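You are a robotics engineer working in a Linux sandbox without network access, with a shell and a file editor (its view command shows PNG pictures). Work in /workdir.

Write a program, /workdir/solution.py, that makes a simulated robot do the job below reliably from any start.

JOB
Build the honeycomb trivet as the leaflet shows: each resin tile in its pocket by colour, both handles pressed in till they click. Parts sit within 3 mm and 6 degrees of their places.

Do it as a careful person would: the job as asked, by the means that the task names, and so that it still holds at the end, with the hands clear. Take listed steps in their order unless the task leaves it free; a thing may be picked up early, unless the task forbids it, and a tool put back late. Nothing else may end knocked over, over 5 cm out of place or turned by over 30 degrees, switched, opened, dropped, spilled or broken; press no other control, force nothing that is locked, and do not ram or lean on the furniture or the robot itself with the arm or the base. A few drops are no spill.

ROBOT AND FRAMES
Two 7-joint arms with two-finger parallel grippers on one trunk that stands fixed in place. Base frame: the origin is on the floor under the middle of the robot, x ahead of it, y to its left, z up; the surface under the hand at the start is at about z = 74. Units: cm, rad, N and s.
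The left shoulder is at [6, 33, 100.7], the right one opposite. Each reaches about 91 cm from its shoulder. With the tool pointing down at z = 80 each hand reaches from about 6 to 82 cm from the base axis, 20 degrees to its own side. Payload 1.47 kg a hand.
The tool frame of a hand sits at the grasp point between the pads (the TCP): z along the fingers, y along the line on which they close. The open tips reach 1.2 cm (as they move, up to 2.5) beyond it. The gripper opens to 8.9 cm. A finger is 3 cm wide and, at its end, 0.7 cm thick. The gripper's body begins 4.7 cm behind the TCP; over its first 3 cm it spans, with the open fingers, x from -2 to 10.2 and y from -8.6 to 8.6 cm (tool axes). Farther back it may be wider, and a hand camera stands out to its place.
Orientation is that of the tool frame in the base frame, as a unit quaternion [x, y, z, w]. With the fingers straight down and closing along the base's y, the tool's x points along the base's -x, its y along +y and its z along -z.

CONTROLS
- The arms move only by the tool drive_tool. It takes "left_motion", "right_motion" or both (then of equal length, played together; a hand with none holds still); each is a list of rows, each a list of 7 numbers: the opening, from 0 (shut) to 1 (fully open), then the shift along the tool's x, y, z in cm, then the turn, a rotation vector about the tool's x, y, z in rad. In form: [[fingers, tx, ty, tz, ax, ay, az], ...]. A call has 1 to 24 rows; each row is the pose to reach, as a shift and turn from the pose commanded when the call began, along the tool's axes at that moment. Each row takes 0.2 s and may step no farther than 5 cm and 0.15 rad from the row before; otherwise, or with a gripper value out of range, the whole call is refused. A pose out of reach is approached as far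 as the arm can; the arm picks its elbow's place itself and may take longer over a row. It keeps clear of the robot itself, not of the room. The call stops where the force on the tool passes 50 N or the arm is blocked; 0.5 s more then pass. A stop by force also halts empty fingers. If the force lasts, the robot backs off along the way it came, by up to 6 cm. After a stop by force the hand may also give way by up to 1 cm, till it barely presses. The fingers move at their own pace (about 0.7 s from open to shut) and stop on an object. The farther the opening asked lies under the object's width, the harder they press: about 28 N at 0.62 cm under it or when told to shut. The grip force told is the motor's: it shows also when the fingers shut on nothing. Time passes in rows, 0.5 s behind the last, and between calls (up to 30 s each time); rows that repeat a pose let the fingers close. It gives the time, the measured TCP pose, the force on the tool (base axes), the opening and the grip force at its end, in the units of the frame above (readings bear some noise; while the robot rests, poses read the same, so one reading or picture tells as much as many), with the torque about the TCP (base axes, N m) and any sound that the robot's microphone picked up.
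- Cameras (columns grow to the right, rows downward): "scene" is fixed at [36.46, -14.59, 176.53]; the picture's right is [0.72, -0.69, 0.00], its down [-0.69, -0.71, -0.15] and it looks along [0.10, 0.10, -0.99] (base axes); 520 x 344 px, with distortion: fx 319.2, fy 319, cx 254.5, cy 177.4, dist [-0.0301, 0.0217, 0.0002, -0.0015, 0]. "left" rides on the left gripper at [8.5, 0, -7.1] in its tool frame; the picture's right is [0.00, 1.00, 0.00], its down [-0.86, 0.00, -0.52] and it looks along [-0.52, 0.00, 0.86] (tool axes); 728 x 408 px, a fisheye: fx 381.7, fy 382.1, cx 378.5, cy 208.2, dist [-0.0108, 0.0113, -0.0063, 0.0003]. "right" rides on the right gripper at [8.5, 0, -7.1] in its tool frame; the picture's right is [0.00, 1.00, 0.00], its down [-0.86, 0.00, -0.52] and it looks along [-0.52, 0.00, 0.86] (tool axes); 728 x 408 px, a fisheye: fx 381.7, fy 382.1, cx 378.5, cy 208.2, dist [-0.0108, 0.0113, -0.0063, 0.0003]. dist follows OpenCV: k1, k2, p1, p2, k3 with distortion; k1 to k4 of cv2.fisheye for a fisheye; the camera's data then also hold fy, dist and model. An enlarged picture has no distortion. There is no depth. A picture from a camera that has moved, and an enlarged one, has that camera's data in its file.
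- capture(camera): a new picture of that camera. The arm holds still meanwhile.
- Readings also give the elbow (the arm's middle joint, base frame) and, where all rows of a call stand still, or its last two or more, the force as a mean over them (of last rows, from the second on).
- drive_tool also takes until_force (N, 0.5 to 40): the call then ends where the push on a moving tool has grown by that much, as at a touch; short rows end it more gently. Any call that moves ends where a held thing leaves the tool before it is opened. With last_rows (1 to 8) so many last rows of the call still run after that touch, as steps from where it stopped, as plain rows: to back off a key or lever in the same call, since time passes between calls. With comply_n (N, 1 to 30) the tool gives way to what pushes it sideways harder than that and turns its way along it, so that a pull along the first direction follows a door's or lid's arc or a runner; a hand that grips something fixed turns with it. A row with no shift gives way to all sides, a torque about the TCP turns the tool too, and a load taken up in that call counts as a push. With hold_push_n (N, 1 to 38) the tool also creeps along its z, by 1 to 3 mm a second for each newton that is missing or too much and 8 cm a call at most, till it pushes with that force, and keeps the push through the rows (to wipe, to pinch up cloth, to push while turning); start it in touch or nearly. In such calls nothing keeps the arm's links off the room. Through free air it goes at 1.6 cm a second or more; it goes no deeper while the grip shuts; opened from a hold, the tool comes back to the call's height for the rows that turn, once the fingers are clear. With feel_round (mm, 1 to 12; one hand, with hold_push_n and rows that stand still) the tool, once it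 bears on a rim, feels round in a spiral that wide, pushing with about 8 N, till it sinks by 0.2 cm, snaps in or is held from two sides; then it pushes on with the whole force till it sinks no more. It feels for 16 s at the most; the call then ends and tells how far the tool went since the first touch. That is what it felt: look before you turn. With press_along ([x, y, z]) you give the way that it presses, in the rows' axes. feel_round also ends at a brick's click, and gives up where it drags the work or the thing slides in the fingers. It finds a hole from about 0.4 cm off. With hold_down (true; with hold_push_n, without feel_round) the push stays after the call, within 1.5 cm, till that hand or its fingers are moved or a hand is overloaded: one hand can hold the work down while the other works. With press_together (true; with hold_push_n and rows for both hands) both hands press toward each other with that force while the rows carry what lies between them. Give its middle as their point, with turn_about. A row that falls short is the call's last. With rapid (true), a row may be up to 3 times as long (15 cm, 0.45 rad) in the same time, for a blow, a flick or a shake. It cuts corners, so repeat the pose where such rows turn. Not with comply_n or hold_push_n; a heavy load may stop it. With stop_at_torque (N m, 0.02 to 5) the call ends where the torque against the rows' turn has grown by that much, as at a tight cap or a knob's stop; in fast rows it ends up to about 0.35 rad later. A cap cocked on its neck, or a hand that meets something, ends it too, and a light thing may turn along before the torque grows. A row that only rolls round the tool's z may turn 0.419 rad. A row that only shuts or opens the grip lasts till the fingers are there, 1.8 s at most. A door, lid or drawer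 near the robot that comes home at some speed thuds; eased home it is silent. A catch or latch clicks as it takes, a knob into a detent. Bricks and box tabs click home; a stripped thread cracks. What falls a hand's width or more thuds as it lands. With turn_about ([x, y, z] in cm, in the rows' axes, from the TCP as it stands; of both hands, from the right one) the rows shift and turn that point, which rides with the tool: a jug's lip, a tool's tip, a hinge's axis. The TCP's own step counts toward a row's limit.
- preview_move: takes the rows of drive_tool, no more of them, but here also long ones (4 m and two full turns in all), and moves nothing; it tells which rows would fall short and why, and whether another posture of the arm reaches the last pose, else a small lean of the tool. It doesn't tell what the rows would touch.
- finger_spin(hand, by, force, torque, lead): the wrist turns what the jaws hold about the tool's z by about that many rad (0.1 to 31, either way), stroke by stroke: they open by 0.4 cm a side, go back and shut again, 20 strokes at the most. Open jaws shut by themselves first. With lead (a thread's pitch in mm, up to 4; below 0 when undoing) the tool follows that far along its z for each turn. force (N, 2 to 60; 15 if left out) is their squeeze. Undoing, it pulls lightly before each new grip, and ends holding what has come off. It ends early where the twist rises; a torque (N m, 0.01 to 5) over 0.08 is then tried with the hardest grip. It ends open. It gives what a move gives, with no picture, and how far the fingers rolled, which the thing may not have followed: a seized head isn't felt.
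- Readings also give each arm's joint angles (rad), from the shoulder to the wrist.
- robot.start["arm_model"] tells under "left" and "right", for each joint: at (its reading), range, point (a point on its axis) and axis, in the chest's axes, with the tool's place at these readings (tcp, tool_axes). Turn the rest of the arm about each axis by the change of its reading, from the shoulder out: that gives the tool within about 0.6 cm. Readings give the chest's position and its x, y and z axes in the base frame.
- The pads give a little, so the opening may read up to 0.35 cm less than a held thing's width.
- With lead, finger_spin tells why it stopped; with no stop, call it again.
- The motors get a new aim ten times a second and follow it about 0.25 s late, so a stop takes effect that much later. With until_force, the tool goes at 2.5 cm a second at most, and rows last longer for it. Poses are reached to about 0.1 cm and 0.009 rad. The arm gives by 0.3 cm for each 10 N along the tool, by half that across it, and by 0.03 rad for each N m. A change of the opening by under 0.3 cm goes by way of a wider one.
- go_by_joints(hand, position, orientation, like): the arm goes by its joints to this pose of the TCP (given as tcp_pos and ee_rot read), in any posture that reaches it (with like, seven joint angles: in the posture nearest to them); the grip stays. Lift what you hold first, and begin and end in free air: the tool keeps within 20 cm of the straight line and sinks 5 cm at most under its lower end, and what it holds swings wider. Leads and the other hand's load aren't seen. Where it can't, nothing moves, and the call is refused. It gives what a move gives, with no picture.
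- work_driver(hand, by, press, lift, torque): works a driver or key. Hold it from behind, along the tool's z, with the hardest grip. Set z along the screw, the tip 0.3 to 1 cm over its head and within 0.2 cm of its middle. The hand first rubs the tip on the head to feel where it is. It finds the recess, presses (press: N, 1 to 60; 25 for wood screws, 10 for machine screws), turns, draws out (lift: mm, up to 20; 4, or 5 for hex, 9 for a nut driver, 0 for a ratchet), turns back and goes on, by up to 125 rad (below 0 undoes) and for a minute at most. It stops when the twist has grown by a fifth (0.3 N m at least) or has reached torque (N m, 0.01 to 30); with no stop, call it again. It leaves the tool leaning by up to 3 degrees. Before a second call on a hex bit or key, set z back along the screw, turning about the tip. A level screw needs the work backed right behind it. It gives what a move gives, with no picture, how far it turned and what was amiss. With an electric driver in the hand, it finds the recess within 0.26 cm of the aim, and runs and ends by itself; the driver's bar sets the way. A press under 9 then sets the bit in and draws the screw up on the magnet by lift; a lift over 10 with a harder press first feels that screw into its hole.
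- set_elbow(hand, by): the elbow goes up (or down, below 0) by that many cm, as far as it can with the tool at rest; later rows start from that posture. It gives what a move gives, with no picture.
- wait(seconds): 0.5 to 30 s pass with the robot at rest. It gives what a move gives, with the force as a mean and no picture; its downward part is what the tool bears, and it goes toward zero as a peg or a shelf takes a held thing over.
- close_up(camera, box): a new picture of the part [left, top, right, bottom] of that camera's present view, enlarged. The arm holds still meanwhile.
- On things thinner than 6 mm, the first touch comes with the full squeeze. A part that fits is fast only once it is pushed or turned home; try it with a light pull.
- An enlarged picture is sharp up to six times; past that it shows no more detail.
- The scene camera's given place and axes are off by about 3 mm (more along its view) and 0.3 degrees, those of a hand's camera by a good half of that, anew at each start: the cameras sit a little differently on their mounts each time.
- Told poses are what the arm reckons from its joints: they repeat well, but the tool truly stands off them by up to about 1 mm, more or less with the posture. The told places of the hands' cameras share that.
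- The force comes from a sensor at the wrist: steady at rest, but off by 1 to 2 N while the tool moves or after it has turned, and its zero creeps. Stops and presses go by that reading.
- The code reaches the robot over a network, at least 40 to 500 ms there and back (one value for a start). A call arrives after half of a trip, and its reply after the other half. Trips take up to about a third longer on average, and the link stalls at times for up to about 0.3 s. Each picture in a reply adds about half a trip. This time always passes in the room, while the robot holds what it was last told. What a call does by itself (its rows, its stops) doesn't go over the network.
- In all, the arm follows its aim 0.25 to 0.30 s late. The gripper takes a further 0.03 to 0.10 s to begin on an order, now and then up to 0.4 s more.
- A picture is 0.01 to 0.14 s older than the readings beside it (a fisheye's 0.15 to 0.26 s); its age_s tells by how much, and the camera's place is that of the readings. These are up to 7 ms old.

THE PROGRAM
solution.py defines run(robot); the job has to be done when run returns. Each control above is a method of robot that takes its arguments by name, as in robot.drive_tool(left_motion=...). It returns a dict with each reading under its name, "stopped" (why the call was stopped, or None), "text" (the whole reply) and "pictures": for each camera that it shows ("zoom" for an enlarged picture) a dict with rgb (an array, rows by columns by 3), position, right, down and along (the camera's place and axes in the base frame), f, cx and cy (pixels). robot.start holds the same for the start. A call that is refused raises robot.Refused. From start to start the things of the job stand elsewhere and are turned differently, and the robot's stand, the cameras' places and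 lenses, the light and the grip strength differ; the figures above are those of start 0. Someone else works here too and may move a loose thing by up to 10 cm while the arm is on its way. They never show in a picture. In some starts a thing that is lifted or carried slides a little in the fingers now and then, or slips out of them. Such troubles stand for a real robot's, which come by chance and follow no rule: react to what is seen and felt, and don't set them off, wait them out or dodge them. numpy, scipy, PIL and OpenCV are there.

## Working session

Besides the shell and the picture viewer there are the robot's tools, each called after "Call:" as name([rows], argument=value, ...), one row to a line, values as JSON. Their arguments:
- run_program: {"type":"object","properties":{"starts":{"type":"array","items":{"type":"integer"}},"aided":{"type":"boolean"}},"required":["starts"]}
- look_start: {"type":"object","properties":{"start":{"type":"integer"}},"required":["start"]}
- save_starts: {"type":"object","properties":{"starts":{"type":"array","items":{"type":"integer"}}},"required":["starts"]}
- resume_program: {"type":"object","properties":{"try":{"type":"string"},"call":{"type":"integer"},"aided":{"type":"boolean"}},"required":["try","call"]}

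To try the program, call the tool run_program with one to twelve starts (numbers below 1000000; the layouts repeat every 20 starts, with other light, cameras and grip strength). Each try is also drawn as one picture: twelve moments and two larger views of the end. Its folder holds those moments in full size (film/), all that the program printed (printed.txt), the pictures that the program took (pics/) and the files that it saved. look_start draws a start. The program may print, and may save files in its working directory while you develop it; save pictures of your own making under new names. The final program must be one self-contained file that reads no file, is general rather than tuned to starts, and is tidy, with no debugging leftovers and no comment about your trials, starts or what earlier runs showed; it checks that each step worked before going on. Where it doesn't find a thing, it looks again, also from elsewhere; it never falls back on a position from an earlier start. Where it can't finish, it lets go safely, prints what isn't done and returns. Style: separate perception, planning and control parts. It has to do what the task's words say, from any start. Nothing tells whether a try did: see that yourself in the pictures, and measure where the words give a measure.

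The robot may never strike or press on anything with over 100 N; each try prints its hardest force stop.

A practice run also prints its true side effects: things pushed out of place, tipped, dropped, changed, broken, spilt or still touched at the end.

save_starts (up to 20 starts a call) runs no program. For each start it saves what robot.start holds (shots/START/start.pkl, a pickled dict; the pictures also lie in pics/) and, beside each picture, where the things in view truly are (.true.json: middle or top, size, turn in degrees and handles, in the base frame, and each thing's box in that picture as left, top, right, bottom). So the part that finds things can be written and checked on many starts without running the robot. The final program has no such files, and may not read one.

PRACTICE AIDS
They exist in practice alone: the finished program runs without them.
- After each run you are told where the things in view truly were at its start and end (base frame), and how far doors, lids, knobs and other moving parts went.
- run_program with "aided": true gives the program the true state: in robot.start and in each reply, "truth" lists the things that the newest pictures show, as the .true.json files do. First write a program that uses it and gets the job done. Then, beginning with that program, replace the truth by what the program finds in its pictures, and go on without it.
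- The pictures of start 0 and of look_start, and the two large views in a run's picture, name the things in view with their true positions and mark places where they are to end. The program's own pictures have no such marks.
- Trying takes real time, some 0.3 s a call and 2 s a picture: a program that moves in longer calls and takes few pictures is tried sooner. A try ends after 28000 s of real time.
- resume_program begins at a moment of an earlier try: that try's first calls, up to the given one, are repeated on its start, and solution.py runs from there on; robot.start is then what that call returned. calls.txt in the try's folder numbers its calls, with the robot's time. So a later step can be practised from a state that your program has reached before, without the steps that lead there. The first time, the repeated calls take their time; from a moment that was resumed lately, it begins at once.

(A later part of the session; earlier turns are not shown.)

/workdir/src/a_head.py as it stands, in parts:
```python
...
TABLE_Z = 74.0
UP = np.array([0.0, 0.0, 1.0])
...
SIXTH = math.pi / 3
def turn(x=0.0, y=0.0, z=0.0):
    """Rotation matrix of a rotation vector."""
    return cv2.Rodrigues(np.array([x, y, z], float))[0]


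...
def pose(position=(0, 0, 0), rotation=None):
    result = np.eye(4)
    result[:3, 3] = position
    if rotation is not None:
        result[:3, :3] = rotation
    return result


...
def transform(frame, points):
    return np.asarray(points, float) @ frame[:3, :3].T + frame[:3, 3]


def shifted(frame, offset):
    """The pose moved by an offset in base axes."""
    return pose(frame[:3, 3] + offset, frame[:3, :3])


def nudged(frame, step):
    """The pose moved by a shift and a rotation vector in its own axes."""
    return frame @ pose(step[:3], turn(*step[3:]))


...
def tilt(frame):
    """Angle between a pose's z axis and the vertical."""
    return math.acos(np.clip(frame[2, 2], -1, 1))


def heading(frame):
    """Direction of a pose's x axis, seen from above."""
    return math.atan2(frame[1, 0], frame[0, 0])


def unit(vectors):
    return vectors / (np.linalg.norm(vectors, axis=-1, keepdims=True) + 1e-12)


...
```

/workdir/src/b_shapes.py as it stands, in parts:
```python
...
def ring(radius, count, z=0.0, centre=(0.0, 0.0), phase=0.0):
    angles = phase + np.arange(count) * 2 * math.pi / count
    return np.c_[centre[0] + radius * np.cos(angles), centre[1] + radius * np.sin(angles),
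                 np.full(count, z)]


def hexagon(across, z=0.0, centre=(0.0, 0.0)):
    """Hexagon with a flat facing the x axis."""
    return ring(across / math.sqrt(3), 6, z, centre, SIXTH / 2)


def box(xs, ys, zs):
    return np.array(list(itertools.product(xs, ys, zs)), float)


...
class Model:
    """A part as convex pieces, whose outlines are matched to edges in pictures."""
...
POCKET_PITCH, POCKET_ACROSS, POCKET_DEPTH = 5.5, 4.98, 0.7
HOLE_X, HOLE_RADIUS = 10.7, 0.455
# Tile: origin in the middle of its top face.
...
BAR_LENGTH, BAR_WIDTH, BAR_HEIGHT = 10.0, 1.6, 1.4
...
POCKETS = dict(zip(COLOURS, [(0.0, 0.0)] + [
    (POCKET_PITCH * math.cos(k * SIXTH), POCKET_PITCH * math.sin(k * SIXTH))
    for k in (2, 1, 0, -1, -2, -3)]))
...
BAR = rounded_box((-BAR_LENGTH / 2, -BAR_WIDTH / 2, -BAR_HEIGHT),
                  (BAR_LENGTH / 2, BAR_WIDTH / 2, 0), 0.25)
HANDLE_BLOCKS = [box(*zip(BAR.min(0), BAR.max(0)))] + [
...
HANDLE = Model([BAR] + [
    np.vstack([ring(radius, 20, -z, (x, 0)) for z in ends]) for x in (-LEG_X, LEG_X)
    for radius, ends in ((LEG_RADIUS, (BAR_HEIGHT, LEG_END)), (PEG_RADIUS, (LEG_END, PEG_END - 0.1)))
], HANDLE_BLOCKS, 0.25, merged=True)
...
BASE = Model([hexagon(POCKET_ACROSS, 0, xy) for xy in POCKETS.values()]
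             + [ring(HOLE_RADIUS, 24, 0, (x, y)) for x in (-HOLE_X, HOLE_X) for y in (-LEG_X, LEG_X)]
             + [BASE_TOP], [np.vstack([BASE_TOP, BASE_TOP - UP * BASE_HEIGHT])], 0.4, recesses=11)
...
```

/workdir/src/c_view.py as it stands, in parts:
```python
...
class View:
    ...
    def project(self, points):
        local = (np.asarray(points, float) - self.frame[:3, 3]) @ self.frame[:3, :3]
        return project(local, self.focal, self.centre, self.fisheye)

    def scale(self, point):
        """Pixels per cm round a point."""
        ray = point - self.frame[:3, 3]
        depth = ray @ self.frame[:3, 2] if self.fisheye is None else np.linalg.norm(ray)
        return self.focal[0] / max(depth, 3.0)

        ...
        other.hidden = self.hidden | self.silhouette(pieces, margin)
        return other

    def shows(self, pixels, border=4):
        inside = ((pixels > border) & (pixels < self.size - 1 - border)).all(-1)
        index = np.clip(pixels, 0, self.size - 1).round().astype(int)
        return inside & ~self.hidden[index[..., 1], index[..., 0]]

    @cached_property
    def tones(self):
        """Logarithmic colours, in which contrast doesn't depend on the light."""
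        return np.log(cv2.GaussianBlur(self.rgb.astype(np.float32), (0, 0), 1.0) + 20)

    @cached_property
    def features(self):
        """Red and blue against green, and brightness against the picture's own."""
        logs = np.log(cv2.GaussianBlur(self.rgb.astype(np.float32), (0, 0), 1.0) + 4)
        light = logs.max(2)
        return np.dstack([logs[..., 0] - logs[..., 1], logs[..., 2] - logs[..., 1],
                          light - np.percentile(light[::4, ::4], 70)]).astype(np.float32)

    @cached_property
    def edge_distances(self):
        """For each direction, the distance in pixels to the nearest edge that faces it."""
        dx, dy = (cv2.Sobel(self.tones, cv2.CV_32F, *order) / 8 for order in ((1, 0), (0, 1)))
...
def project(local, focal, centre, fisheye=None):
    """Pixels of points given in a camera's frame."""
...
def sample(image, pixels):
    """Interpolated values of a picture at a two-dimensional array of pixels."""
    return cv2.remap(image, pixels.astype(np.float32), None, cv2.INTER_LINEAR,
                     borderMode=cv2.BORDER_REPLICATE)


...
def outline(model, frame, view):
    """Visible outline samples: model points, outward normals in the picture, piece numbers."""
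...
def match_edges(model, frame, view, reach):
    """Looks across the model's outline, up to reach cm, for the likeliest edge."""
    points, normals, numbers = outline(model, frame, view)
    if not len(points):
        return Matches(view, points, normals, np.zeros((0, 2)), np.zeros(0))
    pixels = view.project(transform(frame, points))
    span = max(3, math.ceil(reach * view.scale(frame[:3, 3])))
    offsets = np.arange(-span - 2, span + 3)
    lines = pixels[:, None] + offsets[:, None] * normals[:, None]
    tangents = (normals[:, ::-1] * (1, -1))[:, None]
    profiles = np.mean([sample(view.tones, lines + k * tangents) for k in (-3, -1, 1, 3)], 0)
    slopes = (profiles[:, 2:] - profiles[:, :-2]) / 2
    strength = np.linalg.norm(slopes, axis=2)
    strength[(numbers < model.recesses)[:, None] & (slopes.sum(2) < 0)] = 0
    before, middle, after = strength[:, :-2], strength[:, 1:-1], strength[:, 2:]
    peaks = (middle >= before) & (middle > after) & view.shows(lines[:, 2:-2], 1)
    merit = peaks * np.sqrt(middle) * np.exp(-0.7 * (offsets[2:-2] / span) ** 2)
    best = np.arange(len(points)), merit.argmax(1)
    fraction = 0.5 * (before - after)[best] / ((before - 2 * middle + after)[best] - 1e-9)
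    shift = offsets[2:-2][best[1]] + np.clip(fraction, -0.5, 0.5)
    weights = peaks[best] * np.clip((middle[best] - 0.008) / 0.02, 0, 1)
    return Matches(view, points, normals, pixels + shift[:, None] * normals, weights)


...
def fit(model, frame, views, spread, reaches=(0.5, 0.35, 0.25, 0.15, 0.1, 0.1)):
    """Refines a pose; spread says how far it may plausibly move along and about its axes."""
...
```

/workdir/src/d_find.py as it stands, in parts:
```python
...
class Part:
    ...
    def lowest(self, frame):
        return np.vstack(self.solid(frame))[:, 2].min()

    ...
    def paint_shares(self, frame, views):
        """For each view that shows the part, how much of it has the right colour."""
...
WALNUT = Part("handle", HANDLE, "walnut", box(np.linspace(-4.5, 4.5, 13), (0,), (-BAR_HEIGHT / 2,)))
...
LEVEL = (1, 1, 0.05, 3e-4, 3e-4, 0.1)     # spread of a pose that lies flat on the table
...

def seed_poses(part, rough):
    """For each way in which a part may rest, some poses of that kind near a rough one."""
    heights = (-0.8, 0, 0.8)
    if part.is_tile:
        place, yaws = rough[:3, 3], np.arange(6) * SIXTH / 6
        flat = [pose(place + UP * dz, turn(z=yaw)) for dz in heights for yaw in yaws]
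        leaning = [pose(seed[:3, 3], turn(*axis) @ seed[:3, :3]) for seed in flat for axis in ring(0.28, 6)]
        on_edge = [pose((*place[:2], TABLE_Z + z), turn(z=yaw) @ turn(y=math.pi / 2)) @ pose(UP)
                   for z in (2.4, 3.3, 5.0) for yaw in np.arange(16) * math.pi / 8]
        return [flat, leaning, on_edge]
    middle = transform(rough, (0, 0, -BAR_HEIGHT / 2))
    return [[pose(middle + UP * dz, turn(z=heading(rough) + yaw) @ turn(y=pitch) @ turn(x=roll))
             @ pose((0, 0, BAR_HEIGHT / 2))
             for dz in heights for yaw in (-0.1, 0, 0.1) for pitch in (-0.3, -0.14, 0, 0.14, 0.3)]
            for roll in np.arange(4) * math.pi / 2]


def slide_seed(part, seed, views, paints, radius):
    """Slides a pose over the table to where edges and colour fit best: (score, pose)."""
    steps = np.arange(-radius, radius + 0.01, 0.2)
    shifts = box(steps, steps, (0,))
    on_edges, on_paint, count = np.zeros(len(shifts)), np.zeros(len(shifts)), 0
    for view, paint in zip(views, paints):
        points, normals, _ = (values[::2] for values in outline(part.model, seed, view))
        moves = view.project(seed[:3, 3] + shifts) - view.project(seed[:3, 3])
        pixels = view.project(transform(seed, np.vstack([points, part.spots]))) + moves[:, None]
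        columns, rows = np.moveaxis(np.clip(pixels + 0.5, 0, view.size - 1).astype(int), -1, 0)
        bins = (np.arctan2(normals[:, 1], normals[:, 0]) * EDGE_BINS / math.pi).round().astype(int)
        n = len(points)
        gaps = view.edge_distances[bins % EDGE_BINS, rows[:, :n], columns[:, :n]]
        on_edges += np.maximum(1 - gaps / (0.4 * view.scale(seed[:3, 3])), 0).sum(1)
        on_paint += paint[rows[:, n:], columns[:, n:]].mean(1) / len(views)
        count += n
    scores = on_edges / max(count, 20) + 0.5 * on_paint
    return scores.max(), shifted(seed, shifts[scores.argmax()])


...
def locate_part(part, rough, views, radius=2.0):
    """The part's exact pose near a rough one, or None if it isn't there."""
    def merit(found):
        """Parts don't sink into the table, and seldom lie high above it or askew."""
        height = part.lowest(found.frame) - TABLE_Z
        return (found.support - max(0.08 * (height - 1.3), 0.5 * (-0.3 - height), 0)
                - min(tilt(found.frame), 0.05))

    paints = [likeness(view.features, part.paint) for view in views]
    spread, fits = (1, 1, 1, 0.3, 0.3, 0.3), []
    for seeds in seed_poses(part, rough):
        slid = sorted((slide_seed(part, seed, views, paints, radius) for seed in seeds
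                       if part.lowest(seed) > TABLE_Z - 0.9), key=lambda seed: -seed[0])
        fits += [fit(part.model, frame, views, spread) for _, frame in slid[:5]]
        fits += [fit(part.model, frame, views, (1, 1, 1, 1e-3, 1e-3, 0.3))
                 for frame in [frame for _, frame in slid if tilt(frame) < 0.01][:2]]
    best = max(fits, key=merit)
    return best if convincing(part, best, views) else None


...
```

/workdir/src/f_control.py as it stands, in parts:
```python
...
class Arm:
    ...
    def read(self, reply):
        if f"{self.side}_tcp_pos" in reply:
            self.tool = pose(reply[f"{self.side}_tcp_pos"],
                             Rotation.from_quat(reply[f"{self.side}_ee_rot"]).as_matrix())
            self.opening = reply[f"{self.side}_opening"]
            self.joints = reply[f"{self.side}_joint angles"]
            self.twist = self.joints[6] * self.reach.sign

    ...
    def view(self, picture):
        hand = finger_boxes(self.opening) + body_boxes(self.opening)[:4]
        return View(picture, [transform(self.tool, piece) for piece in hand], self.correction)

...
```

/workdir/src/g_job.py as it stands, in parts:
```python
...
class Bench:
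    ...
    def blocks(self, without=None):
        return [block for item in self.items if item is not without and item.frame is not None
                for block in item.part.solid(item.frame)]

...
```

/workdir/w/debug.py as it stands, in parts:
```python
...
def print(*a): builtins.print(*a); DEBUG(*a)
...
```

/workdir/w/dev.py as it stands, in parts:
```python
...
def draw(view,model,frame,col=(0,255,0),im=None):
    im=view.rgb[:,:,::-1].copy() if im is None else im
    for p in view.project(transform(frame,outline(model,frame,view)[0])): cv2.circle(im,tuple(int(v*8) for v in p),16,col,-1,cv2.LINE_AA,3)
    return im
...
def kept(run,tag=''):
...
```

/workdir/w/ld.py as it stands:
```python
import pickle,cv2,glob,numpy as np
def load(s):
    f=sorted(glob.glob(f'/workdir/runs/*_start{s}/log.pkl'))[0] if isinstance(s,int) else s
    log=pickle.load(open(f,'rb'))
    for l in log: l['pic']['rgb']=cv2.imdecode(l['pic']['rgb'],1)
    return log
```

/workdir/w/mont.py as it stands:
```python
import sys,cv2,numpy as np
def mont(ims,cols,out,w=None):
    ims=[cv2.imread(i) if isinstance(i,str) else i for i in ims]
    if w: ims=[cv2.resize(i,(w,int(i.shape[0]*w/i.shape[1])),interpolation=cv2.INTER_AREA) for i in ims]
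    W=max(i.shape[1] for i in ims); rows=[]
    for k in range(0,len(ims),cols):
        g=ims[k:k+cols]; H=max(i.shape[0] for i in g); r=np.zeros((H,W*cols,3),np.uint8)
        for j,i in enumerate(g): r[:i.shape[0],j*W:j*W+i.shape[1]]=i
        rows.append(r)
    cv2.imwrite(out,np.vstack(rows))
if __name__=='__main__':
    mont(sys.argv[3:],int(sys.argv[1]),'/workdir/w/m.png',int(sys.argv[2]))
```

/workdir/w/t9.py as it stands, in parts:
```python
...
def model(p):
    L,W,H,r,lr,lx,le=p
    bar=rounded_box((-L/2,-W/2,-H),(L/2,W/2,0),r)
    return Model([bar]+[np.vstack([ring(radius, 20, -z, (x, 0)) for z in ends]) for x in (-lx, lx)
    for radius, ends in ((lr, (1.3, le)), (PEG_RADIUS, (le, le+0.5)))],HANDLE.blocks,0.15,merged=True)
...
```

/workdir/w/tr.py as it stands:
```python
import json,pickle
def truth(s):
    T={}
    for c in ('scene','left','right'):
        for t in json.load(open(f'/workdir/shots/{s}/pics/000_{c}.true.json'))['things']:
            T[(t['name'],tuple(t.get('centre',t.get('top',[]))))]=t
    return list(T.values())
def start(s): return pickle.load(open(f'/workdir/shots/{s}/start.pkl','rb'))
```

View /workdir/w/m.png

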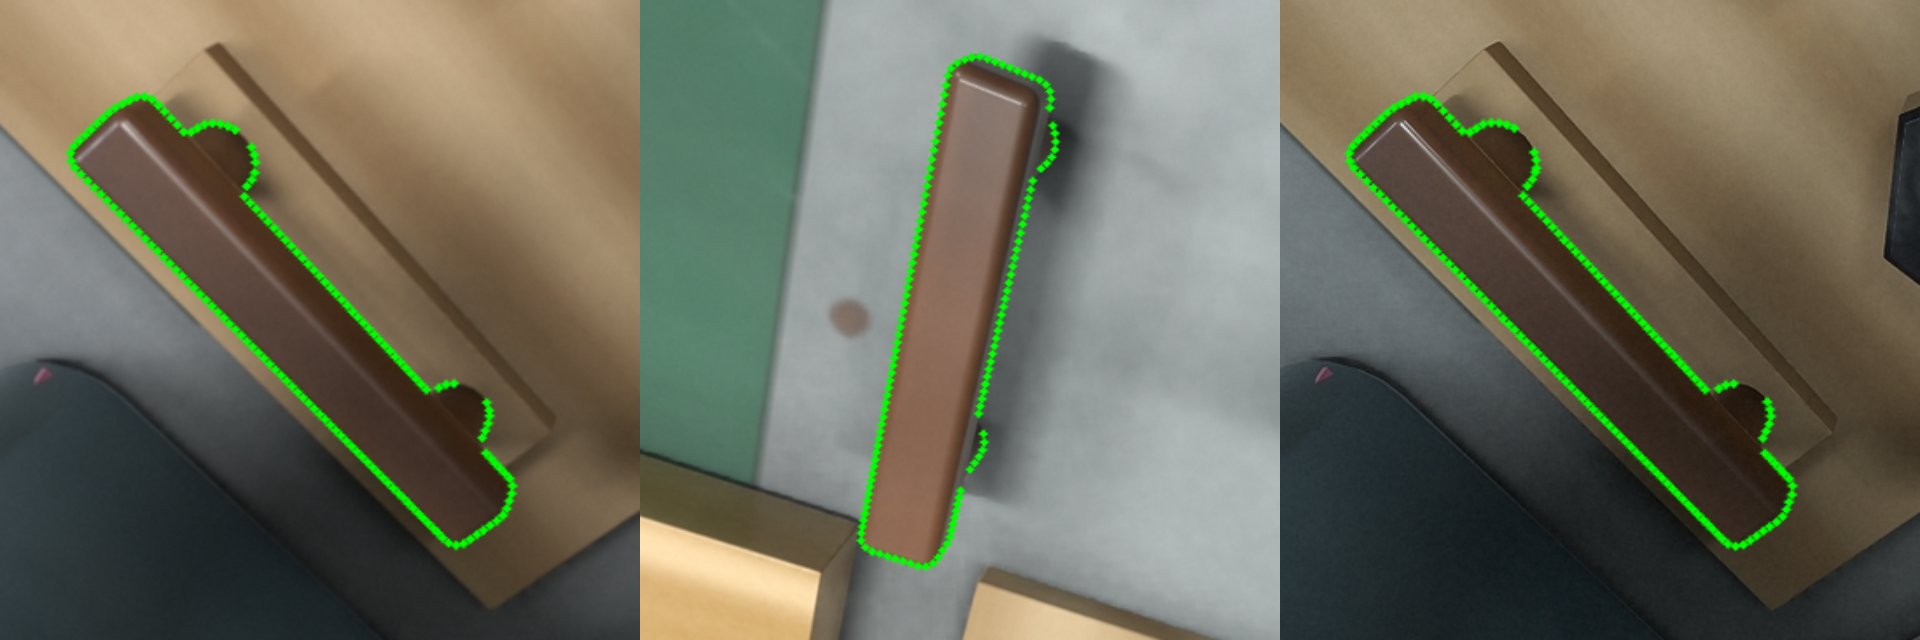

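```bash
cd /workdir; python - <<'E'
import re
p='src/c_view.py'; s=open(p).read()
s=s.replace('''    @cached_property
    def tones(self):
        """Logarithmic colours, in which contrast doesn't depend on the light."""
        return np.log(cv2.GaussianBlur(self.rgb.astype(np.float32), (0, 0), 1.0) + 20)
''','''    @cached_property
    def smooth(self):
        return cv2.GaussianBlur(self.rgb.astype(np.float32), (0, 0), 1.0)

    @cached_property
    def tones(self):
        """Logarithmic colours, in which contrast doesn't depend on the light."""
        return np.log(self.smooth + 20)
''')
s=s.replace("logs = np.log(cv2.GaussianBlur(self.rgb.astype(np.float32), (0, 0), 1.0) + 4)","logs = np.log(self.smooth + 4)")
s=s.replace('''    profiles = np.mean([sample(view.tones, lines + k * tangents) for k in (-3, -1, 1, 3)], 0)
    slopes = (profiles[:, 2:] - profiles[:, :-2]) / 2
''','''    profiles = np.mean([sample(view.smooth, lines + k * tangents) for k in (-3, -1, 1, 3)], 0)
    slopes = (profiles[:, 2:] - profiles[:, :-2]) / (2 * profiles.mean(1, keepdims=True) + 40)
''')
open(p,'w').write(s)
p='src/b_shapes.py'; s=open(p).read()
s=s.replace("(BAR_LENGTH / 2, BAR_WIDTH / 2, 0), 0.25)","(BAR_LENGTH / 2, BAR_WIDTH / 2, 0), 0.3)")
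open(p,'w').write(s)
E
cd w; OMP_NUM_THREADS=1 python t9.py
cat > t10.py <<'E'
from dev import *
R=('012_start12','012_start19','012_start7')
def sd(pieces,frame,v,px,num):
    out=np.zeros(len(px))
    for j,piece in enumerate(pieces):
        P=v.project(transform(frame,piece)); c=P[cv2.convexHull(P.astype(np.float32),returnPoints=False)[:,0]]
        s=np.roll(c,-1,0)-c; n=unit(np.c_[s[:,1],-s[:,0]])
        out[num==j]=(px[num==j]@n.T-(n*c).sum(1)).max(1)
    return out
def bundle(model,p,G,prior):
  for it in range(2):
    m=model(p); data=[]
    for i,g in enumerate(G):
        for v in g[0]:
            mt=match_edges(m,g[1],v,0.1); ok=mt.weights>0.8; num=outline(m,g[1],v)[2]
            data.append((i,v,mt.edges[ok],num[ok],v.scale(g[1][:3,3])))
    n=len(p)
    def res(x):
        m=model(p+x[:n]); r=[sd(m.pieces,nudged(G[i][1],x[n+6*i:n+6+6*i]),v,px,num)/sc/0.02 for i,v,px,num,sc in data]
        return np.concatenate(r+[x[n:]/np.tile([.2,.2,.2,.05,.05,.05],len(G)),x[:n]*prior])
    s=least_squares(res,np.zeros(n+6*len(G)),loss='soft_l1',max_nfev=4,x_scale=0.1)
    p=p+s.x[:n]
    for i,g in enumerate(G): g[1]=nudged(g[1],s.x[n+6*i:n+6+6*i])
    print(p,np.median(abs(s.fun))*0.02)
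def bm(p):
    a,hr,hx,hy,bx,by=p
    return Model([hexagon(a, 0, xy) for xy in POCKETS.values()]+ [ring(hr, 24, 0, (x, y)) for x in (-hx, hx) for y in (-hy, hy)]+ [box((-bx,bx),(-by,by),(0,))], None, 0.3, recesses=11)
G=[]
for r in R:
    for k in kept(r,'cal'):
        for v in k['views']:
            f=fit(BASE,fit(BASE,k['base'],[v],LEVEL).frame,[v],(1,1,1,.05,.05,.1),(.15,.1,.08)); G.append([[v],f.frame])
bundle(bm,np.array([4.98,.455,10.7,3.4,12.5,8.74]),G,0.01)
def tm(p):
    a,b,h=p
    return Model([np.vstack([hexagon(a - 2 * b), hexagon(a,-b), hexagon(a, b - h)])],None,0.2)
G=[[k['views'],k['frame']] for r in R for k in kept(r,'exam') if 'tile' in k['part'] and k['frame'] is not None][:20]
bundle(tm,np.array([4.8,.15,2.0]),G,0.01)
E
time OMP_NUM_THREADS=1 python t10.py
```

```text
19
[9.975 1.584 1.404 0.306 0.689 3.396 3.209] 0.004332335816794707
[9.973 1.582 1.406 0.305 0.686 3.395 3.21 ] 0.004177197414563706
[9.972 1.582 1.405 0.304 0.685 3.395 3.21 ] 0.004145668051743589
[ 4.974  0.44  10.704  3.401 12.499  8.739] 0.006054069494702097
[ 4.974  0.44  10.704  3.401 12.499  8.738] 0.00603870757702619
[4.783 0.128 1.973] 0.0077142540061491075
[4.782 0.124 1.968] 0.007306053526274416
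real	0m14.888s
user	0m14.687s
sys	0m0.192s
```

```bash
cd /workdir; sed -i 's/HOLE_X, HOLE_RADIUS = 10.7, 0.455/HOLE_X, HOLE_RADIUS = 10.7, 0.44/' src/b_shapes.py; cd w; cat > t11.py <<'E'
from dev import *
E=[(r,k) for r in ('012_start12','012_start19','012_start7') for k in kept(r,'exam') if k['part']=='handle']
ims=[]
for r,k in E:
    t=time.time(); f=locate_part(WALNUT,k['rough'],k['views'])
    print(r,k['file'],k['rough'][:3,3],None if k['frame'] is None else k['frame'][:3,3],'->',f and (f.frame[:3,3],round(tilt(f.frame),3),round(f.support,2)),round(time.time()-t,1))
    if (r=='012_start7' or (k['frame'] is not None and k['frame'][2,3]>80)) and (f is None or f.support<0.85) and len(ims)<12:
        ims+=[draw(v,HANDLE,f.frame) if f else draw(v,HANDLE,k['rough'],(0,0,255)) for v in k['views']]
mont(ims,6,'m.png',330)
print([(t['name'],t.get('middle')) for t in truth(7) if 'handle' in t['name']] if isinstance(truth(7),list) else {k:v for k,v in truth(7).items() if 'handle' in k})
E
OMP_NUM_THREADS=1 python t11.py
```

```text
012_start12 k003_exam.pkl [63.25 39.5  75.7 ] [61.569 39.801 75.288] -> (array([61.56 , 39.791, 75.252]), 1.477, 0.66) 1.1
012_start12 k011_exam.pkl [ 61.25 -24.    80.  ] [ 61.835 -24.     78.935] -> (array([ 61.812, -23.998,  79.003]), 0.0, 0.96) 1.4
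012_start12 k056_exam.pkl [38.014  0.017 80.777] None -> None 1.4
012_start12 k059_exam.pkl [ 61.75 -24.25  78.9 ] [ 61.837 -24.006  78.93 ] -> (array([ 61.816, -24.011,  78.996]), 0.0, 0.93) 1.4
012_start12 k060_exam.pkl [39.75  0.   77.7 ] [38.07   0.    77.788] -> (array([38.047,  0.001, 77.834]), 0.003, 0.93) 1.4
012_start12 k065_exam.pkl [37.937 18.021 80.84 ] [37.439 16.806 80.449] -> (array([37.371, 16.785, 80.484]), 0.059, 0.57) 1.4
012_start12 k067_exam.pkl [37.439 16.806 80.449] None -> None 1.4
012_start12 k072_exam.pkl [37.985 18.252 81.354] [38.224 18.227 81.691] -> (array([38.198, 18.226, 81.747]), 0.002, 0.95) 1.4
012_start12 k077_exam.pkl [ 52.911 -18.01   80.799] None -> None 1.4
012_start12 k079_exam.pkl [39.75 18.   77.7 ] [38.053 18.164 77.854] -> (array([38.032, 18.162, 77.903]), 0.0, 0.97) 1.4
012_start12 k080_exam.pkl [ 53.   -18.25  78.9 ] [ 53.172 -18.058  78.492] -> (array([ 53.158, -17.937,  78.759]), 0.0, 0.89) 1.4
012_start12 k085_exam.pkl [ 52.911 -17.993  80.862] None -> (array([ 52.767, -18.103,  79.901]), 0.079, 0.55) 1.4
012_start19 k004_exam.pkl [61.75 31.5  80.  ] [61.917 31.911 78.938] -> (array([61.913, 31.908, 78.977]), 0.0, 0.97) 1.5
012_start19 k011_exam.pkl [ 61.25 -23.75  80.  ] [ 61.877 -23.92   78.992] -> (array([ 61.861, -23.914,  79.038]), 0.0, 0.97) 1.4
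012_start19 k050_exam.pkl [38.036 17.968 80.874] [37.364 16.641 80.452] -> (array([37.327, 16.649, 80.478]), 0.099, 0.59) 1.4
012_start19 k052_exam.pkl [37.364 16.641 80.452] None -> None 1.3
012_start19 k054_exam.pkl [ 61.25 -23.75  80.  ] [ 61.883 -23.907  79.014] -> (array([ 61.864, -23.901,  79.058]), 0.0, 0.95) 1.3
012_start19 k055_exam.pkl [39.75 18.   77.7 ] [38.189 17.94  77.783] -> (array([38.18 , 17.936, 77.826]), 0.0, 0.98) 1.4
012_start19 k060_exam.pkl [ 47.054 -18.037  80.828] None -> None 1.5
012_start19 k065_exam.pkl [ 46.956 -18.004  80.857] None -> None 1.4
012_start19 k067_exam.pkl [ 76.75 -11.5   80.  ] None -> None 1.5
012_start19 k068_exam.pkl [ 47.5  -13.75  77.7 ] [ 46.881 -13.035  76.106] -> (array([ 46.863, -13.043,  75.753]), 1.563, 0.83) 1.4
012_start19 k069_exam.pkl [ 76.  -23.5  80. ] None -> None 1.3
012_start19 k071_exam.pkl [ 47.75 -13.75  77.7 ] [ 46.885 -13.01   76.165] -> (array([ 46.867, -13.026,  75.731]), 1.579, 0.86) 1.4
012_start19 k072_exam.pkl [ 77.25 -12.25  80.  ] None -> None 1.4
012_start19 k073_exam.pkl [ 77.25 -24.75  78.9 ] None -> None 1.4
012_start19 k074_exam.pkl [ 47.   -17.75  76.6 ] [ 47.161 -17.241  77.882] -> (array([ 46.857, -17.153,  78.207]), 0.159, 0.63) 1.3
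012_start19 k079_exam.pkl [37.981 21.101 80.761] None -> None 1.4
012_start19 k081_exam.pkl [ 47.25 -14.    76.6 ] [ 46.86  -13.009  75.719] -> (array([ 46.855, -13.002,  75.741]), 1.579, 0.93) 1.3
012_start19 k082_exam.pkl [ 76.75 -11.5   80.  ] None -> None 1.5
012_start19 k083_exam.pkl [ 76.25 -23.5   80.  ] None -> None 1.4
012_start19 k085_exam.pkl [ 47.75 -13.75  77.7 ] [ 46.847 -13.008  75.718] -> (array([ 46.846, -13.   ,  75.742]), 1.581, 0.94) 1.4
012_start19 k086_exam.pkl [39.5  20.75 77.7 ] [37.905 21.029 77.787] -> (array([37.894, 21.023, 77.831]), 0.0, 0.95) 1.4
012_start7 k004_exam.pkl [67.  22.  76.6] None -> None 1.3
012_start7 k011_exam.pkl [ 62.25 -29.25  78.9 ] [ 61.865 -29.016  78.991] -> (array([ 61.86 , -29.013,  79.037]), 0.0, 0.96) 1.4
012_start7 k013_exam.pkl [ 62.25 -29.    78.9 ] [ 61.839 -28.998  79.018] -> (array([ 61.839, -28.994,  79.068]), 0.003, 0.93) 1.5
012_start7 k014_exam.pkl [66.5  22.25 76.6 ] None -> None 1.3
012_start7 k015_exam.pkl [ 80.75 -11.75  80.  ] None -> None 1.4
012_start7 k016_exam.pkl [79.5  -0.25 80.  ] None -> None 1.4
[('walnut handle', None), ('walnut handle', None)]
```

View /workdir/w/m.png

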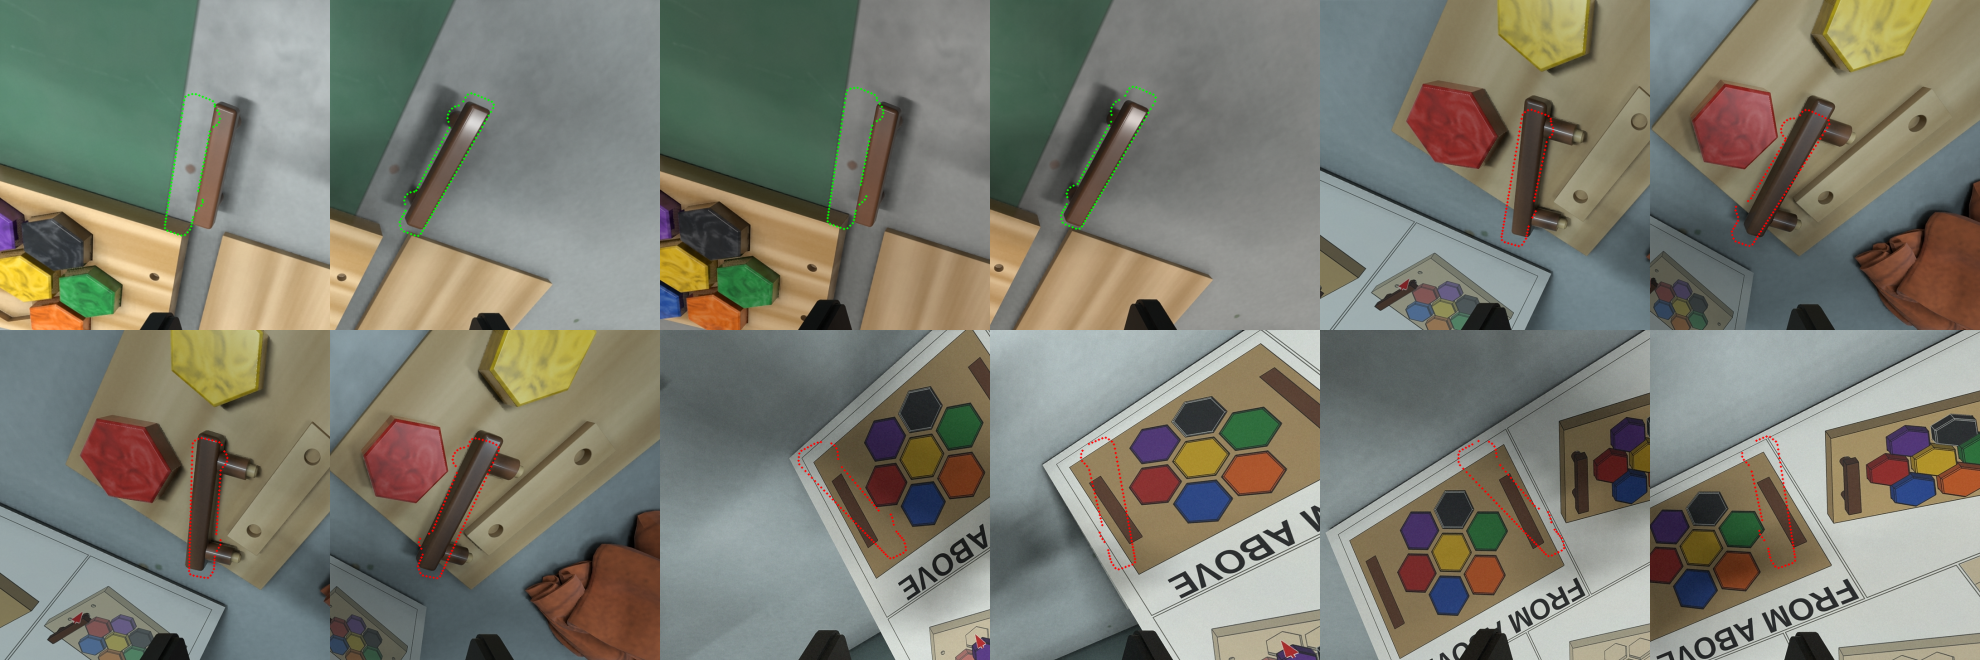

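```bash
cd /workdir; python - <<'E'
p='src/d_find.py'; s=open(p).read()
a=s.index('def seed_poses'); b=s.index('def slide_seed')
s=s[:a]+'''def seed_poses(part, rough):
    """For each way in which a part may rest, poses of that kind above a rough place."""
    if part.is_tile:
        flat = [turn(z=yaw) for yaw in np.arange(6) * SIXTH / 6]
        kinds = [flat, [turn(*axis) @ rotation for rotation in flat for axis in ring(0.28, 6)],
                 [turn(z=yaw) @ turn(y=math.pi / 2) for yaw in np.arange(16) * math.pi / 8]]
    else:
        kinds = [[turn(z=heading(rough) + yaw) @ turn(y=pitch) @ turn(x=roll)
                  for yaw in (-0.1, 0, 0.1) for pitch in (-0.3, -0.14, 0, 0.14, 0.3)]
                 for roll in np.arange(4) * math.pi / 2]
    middle = np.mean(part.model.blocks[0], 0)
    for rotations in kinds:
        frames = [pose(transform(rough, middle), rotation) @ pose(-middle) for rotation in rotations]
        yield [shifted(frame, UP * (TABLE_Z + height - part.lowest(frame)))
               for frame in frames for height in (0, 0.9, 1.8, 2.7, 3.8)]


'''+s[b:]
s=s.replace('''        slid = sorted((slide_seed(part, seed, views, paints, radius) for seed in seeds
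                       if part.lowest(seed) > TABLE_Z - 0.9), key=lambda seed: -seed[0])
''','''        slid = sorted((slide_seed(part, seed, views, paints, radius) for seed in seeds),
                      key=lambda seed: -seed[0])
''')
open(p,'w').write(s)
E
cd w; cat > t11.py <<'E'
from dev import *
import dev
dev.convincing=lambda *a: True
E=[(r,k) for r in ('012_start12','012_start19','012_start7') for k in kept(r,'exam') if k['part']=='handle']
ims=[]
for r,k in E:
    t=time.time(); f=locate_part(WALNUT,k['rough'],k['views'])
    ft=[np.median(sample(v.features,v.project(transform(f.frame,WALNUT.spots))[None])[0],0) for v in k['views']]
    print(r[4:],k['file'][:4],f.frame[:3,3].round(1),round(tilt(f.frame),2),round(f.support,2),np.round(WALNUT.paint_shares(f.frame,k['views']),2),[(int(np.degrees(np.arctan2(b,a))),round(float(np.hypot(a,b)),2),round(float(l),1)) for a,b,l in ft])
    if (r,k['file'][:4]) in (('012_start7','k004'),('012_start12','k003'),('012_start19','k074')):
        ims+=[draw(v,HANDLE,f.frame) for v in k['views']]
print(time.time()-t)
mont(ims,3,'m.png',600)
E
OMP_NUM_THREADS=1 python t11.py
```

```text
start12 k003 [61.6 39.8 75.3] 1.48 0.66 [0.52 0.09] [(-30, 0.22, -0.5), (-28, 0.14, -0.3)]
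start12 k011 [ 61.8 -24.   79. ] 0.0 0.96 [0.93 0.92] [(-32, 0.3, -0.6), (-34, 0.32, -0.6)]
start12 k056 [38.1  0.  77.9] 0.0 0.98 [0.13 0.42] [(-34, 0.32, 0.0), (-35, 0.31, -0.2)]
start12 k059 [ 61.8 -24.   79. ] 0.0 0.93 [0.92 0.92] [(-29, 0.3, -0.6), (-33, 0.32, -0.6)]
start12 k060 [38.   0.  77.8] 0.0 0.93 [0.93 0.1 ] [(-36, 0.38, -0.3), (-32, 0.3, 0.0)]
start12 k065 [37.8 18.  77.9] 0.0 0.97 [0.79 0.46] [(-34, 0.3, -0.2), (-32, 0.21, -0.3)]
start12 k067 [37.9 18.  77.9] 0.0 0.95 [0.82 0.58] [(-34, 0.31, -0.2), (-32, 0.24, -0.3)]
start12 k072 [38.2 18.2 81.7] 0.0 0.95 [0.73 0.34] [(-33, 0.25, -0.5), (-32, 0.16, -0.4)]
start12 k077 [ 53.2 -17.9  78.7] 0.0 0.86 [0.93 0.89] [(-33, 0.31, -0.8), (-32, 0.3, -0.6)]
start12 k079 [38.  18.2 77.9] 0.0 0.97 [0.75 0.37] [(-35, 0.3, -0.3), (-29, 0.2, -0.3)]
start12 k080 [ 53.2 -17.9  78.8] 0.0 0.89 [0.94 0.91] [(-35, 0.31, -0.8), (-33, 0.31, -0.6)]
start12 k085 [ 53.1 -17.9  78.7] 0.0 0.86 [0.92 0.88] [(-34, 0.31, -0.8), (-32, 0.3, -0.6)]
start19 k004 [61.9 31.9 79. ] 0.0 0.98 [0.96 0.85] [(-36, 0.44, -0.4), (-32, 0.32, -0.3)]
start19 k011 [ 61.9 -23.9  79. ] 0.0 0.97 [0.94 0.89] [(-35, 0.28, -0.7), (-37, 0.28, -0.6)]
start19 k050 [38.2 17.9 77.9] 0.01 0.96 [0.87 0.54] [(-33, 0.36, -0.2), (-29, 0.23, -0.2)]
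start19 k052 [38.2 17.9 77.9] 0.01 0.87 [0.76 0.66] [(-34, 0.36, -0.1), (-32, 0.27, -0.2)]
start19 k054 [ 61.9 -23.9  79.1] 0.0 0.95 [0.94 0.88] [(-34, 0.28, -0.7), (-36, 0.28, -0.6)]
start19 k055 [38.2 17.9 77.8] 0.0 0.98 [0.84 0.46] [(-33, 0.35, -0.2), (-28, 0.21, -0.2)]
start19 k060 [ 47.7 -16.   75.1] 3.11 0.38 [0.14 0.31] [(-64, 0.26, -0.1), (-64, 0.24, 0.1)]
start19 k065 [ 46.9 -17.   78.2] 0.27 0.97 [0.37 0.52] [(-35, 0.21, -0.7), (-33, 0.23, -0.5)]
start19 k067 [ 78.6 -11.2  78.9] 0.0 0.3 [0.08 0.61] [(-98, 0.03, -0.0), (-33, 0.37, -0.8)]
start19 k068 [ 46.9 -13.   75.7] 1.59 0.87 [0.96 0.67] [(-40, 0.35, -0.6), (-36, 0.26, -0.5)]
start19 k069 [ 77.8 -23.7  79. ] 0.0 0.33 [0.15 0.62] [(-63, 0.34, -0.3), (-33, 0.36, -0.7)]
start19 k071 [ 46.9 -13.   75.7] 1.58 0.85 [0.93 0.65] [(-40, 0.36, -0.7), (-32, 0.25, -0.5)]
start19 k072 [ 77.6 -11.5  78.6] 1.72 0.32 [0.54 0.23] [(-35, 0.36, -0.7), (-64, 0.34, -0.3)]
start19 k073 [ 77.  -25.6  78.1] 0.0 0.27 [0.36 0.  ] [(-60, 0.3, -0.3), (-159, 0.03, -0.2)]
start19 k074 [ 46.8 -17.   78.3] 0.28 0.92 [0.51 0.7 ] [(-33, 0.23, -0.7), (-36, 0.25, -0.5)]
start19 k079 [37.9 21.  77.9] 0.0 0.95 [0.78 0.24] [(-31, 0.26, -0.4), (-30, 0.15, -0.4)]
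start19 k081 [ 46.9 -13.   75.7] 1.58 0.93 [0.93 0.71] [(-40, 0.36, -0.6), (-34, 0.27, -0.5)]
start19 k082 [ 77.6 -11.3  78.8] 0.38 0.35 [0.15 0.77] [(-63, 0.33, -0.4), (-33, 0.37, -0.8)]
start19 k083 [ 78.3 -23.7  78.2] 0.0 0.32 [0.08 0.62] [(-65, 0.35, -0.3), (-34, 0.36, -0.7)]
start19 k085 [ 46.8 -13.   75.7] 1.58 0.94 [0.94 0.67] [(-39, 0.37, -0.6), (-32, 0.27, -0.5)]
start19 k086 [37.9 21.  77.8] 0.0 0.95 [0.71 0.23] [(-31, 0.26, -0.4), (-28, 0.17, -0.3)]
start7 k004 [66.3 21.3 75.7] 1.57 0.89 [0.38 0.34] [(-39, 0.2, -0.7), (-37, 0.16, -0.6)]
start7 k011 [ 61.9 -29.   79. ] 0.0 0.96 [0.88 0.81] [(-38, 0.26, -0.5), (-38, 0.28, -0.6)]
start7 k013 [ 61.8 -29.   79.1] 0.0 0.93 [0.86 0.84] [(-38, 0.26, -0.4), (-39, 0.28, -0.6)]
start7 k014 [66.3 21.3 75.7] 1.57 0.9 [0.45 0.32] [(-40, 0.21, -0.7), (-34, 0.17, -0.5)]
start7 k015 [ 81.7 -13.6  77.6] 0.0 0.2 [0.43 0.  ] [(-60, 0.29, -0.3), (-126, 0.04, -0.1)]
start7 k016 [82.1 -1.  76.5] 2.67 0.35 [0.62 0.  ] [(-35, 0.36, -0.7), (-67, 0.34, -0.5)]
1.7103545665740967
```

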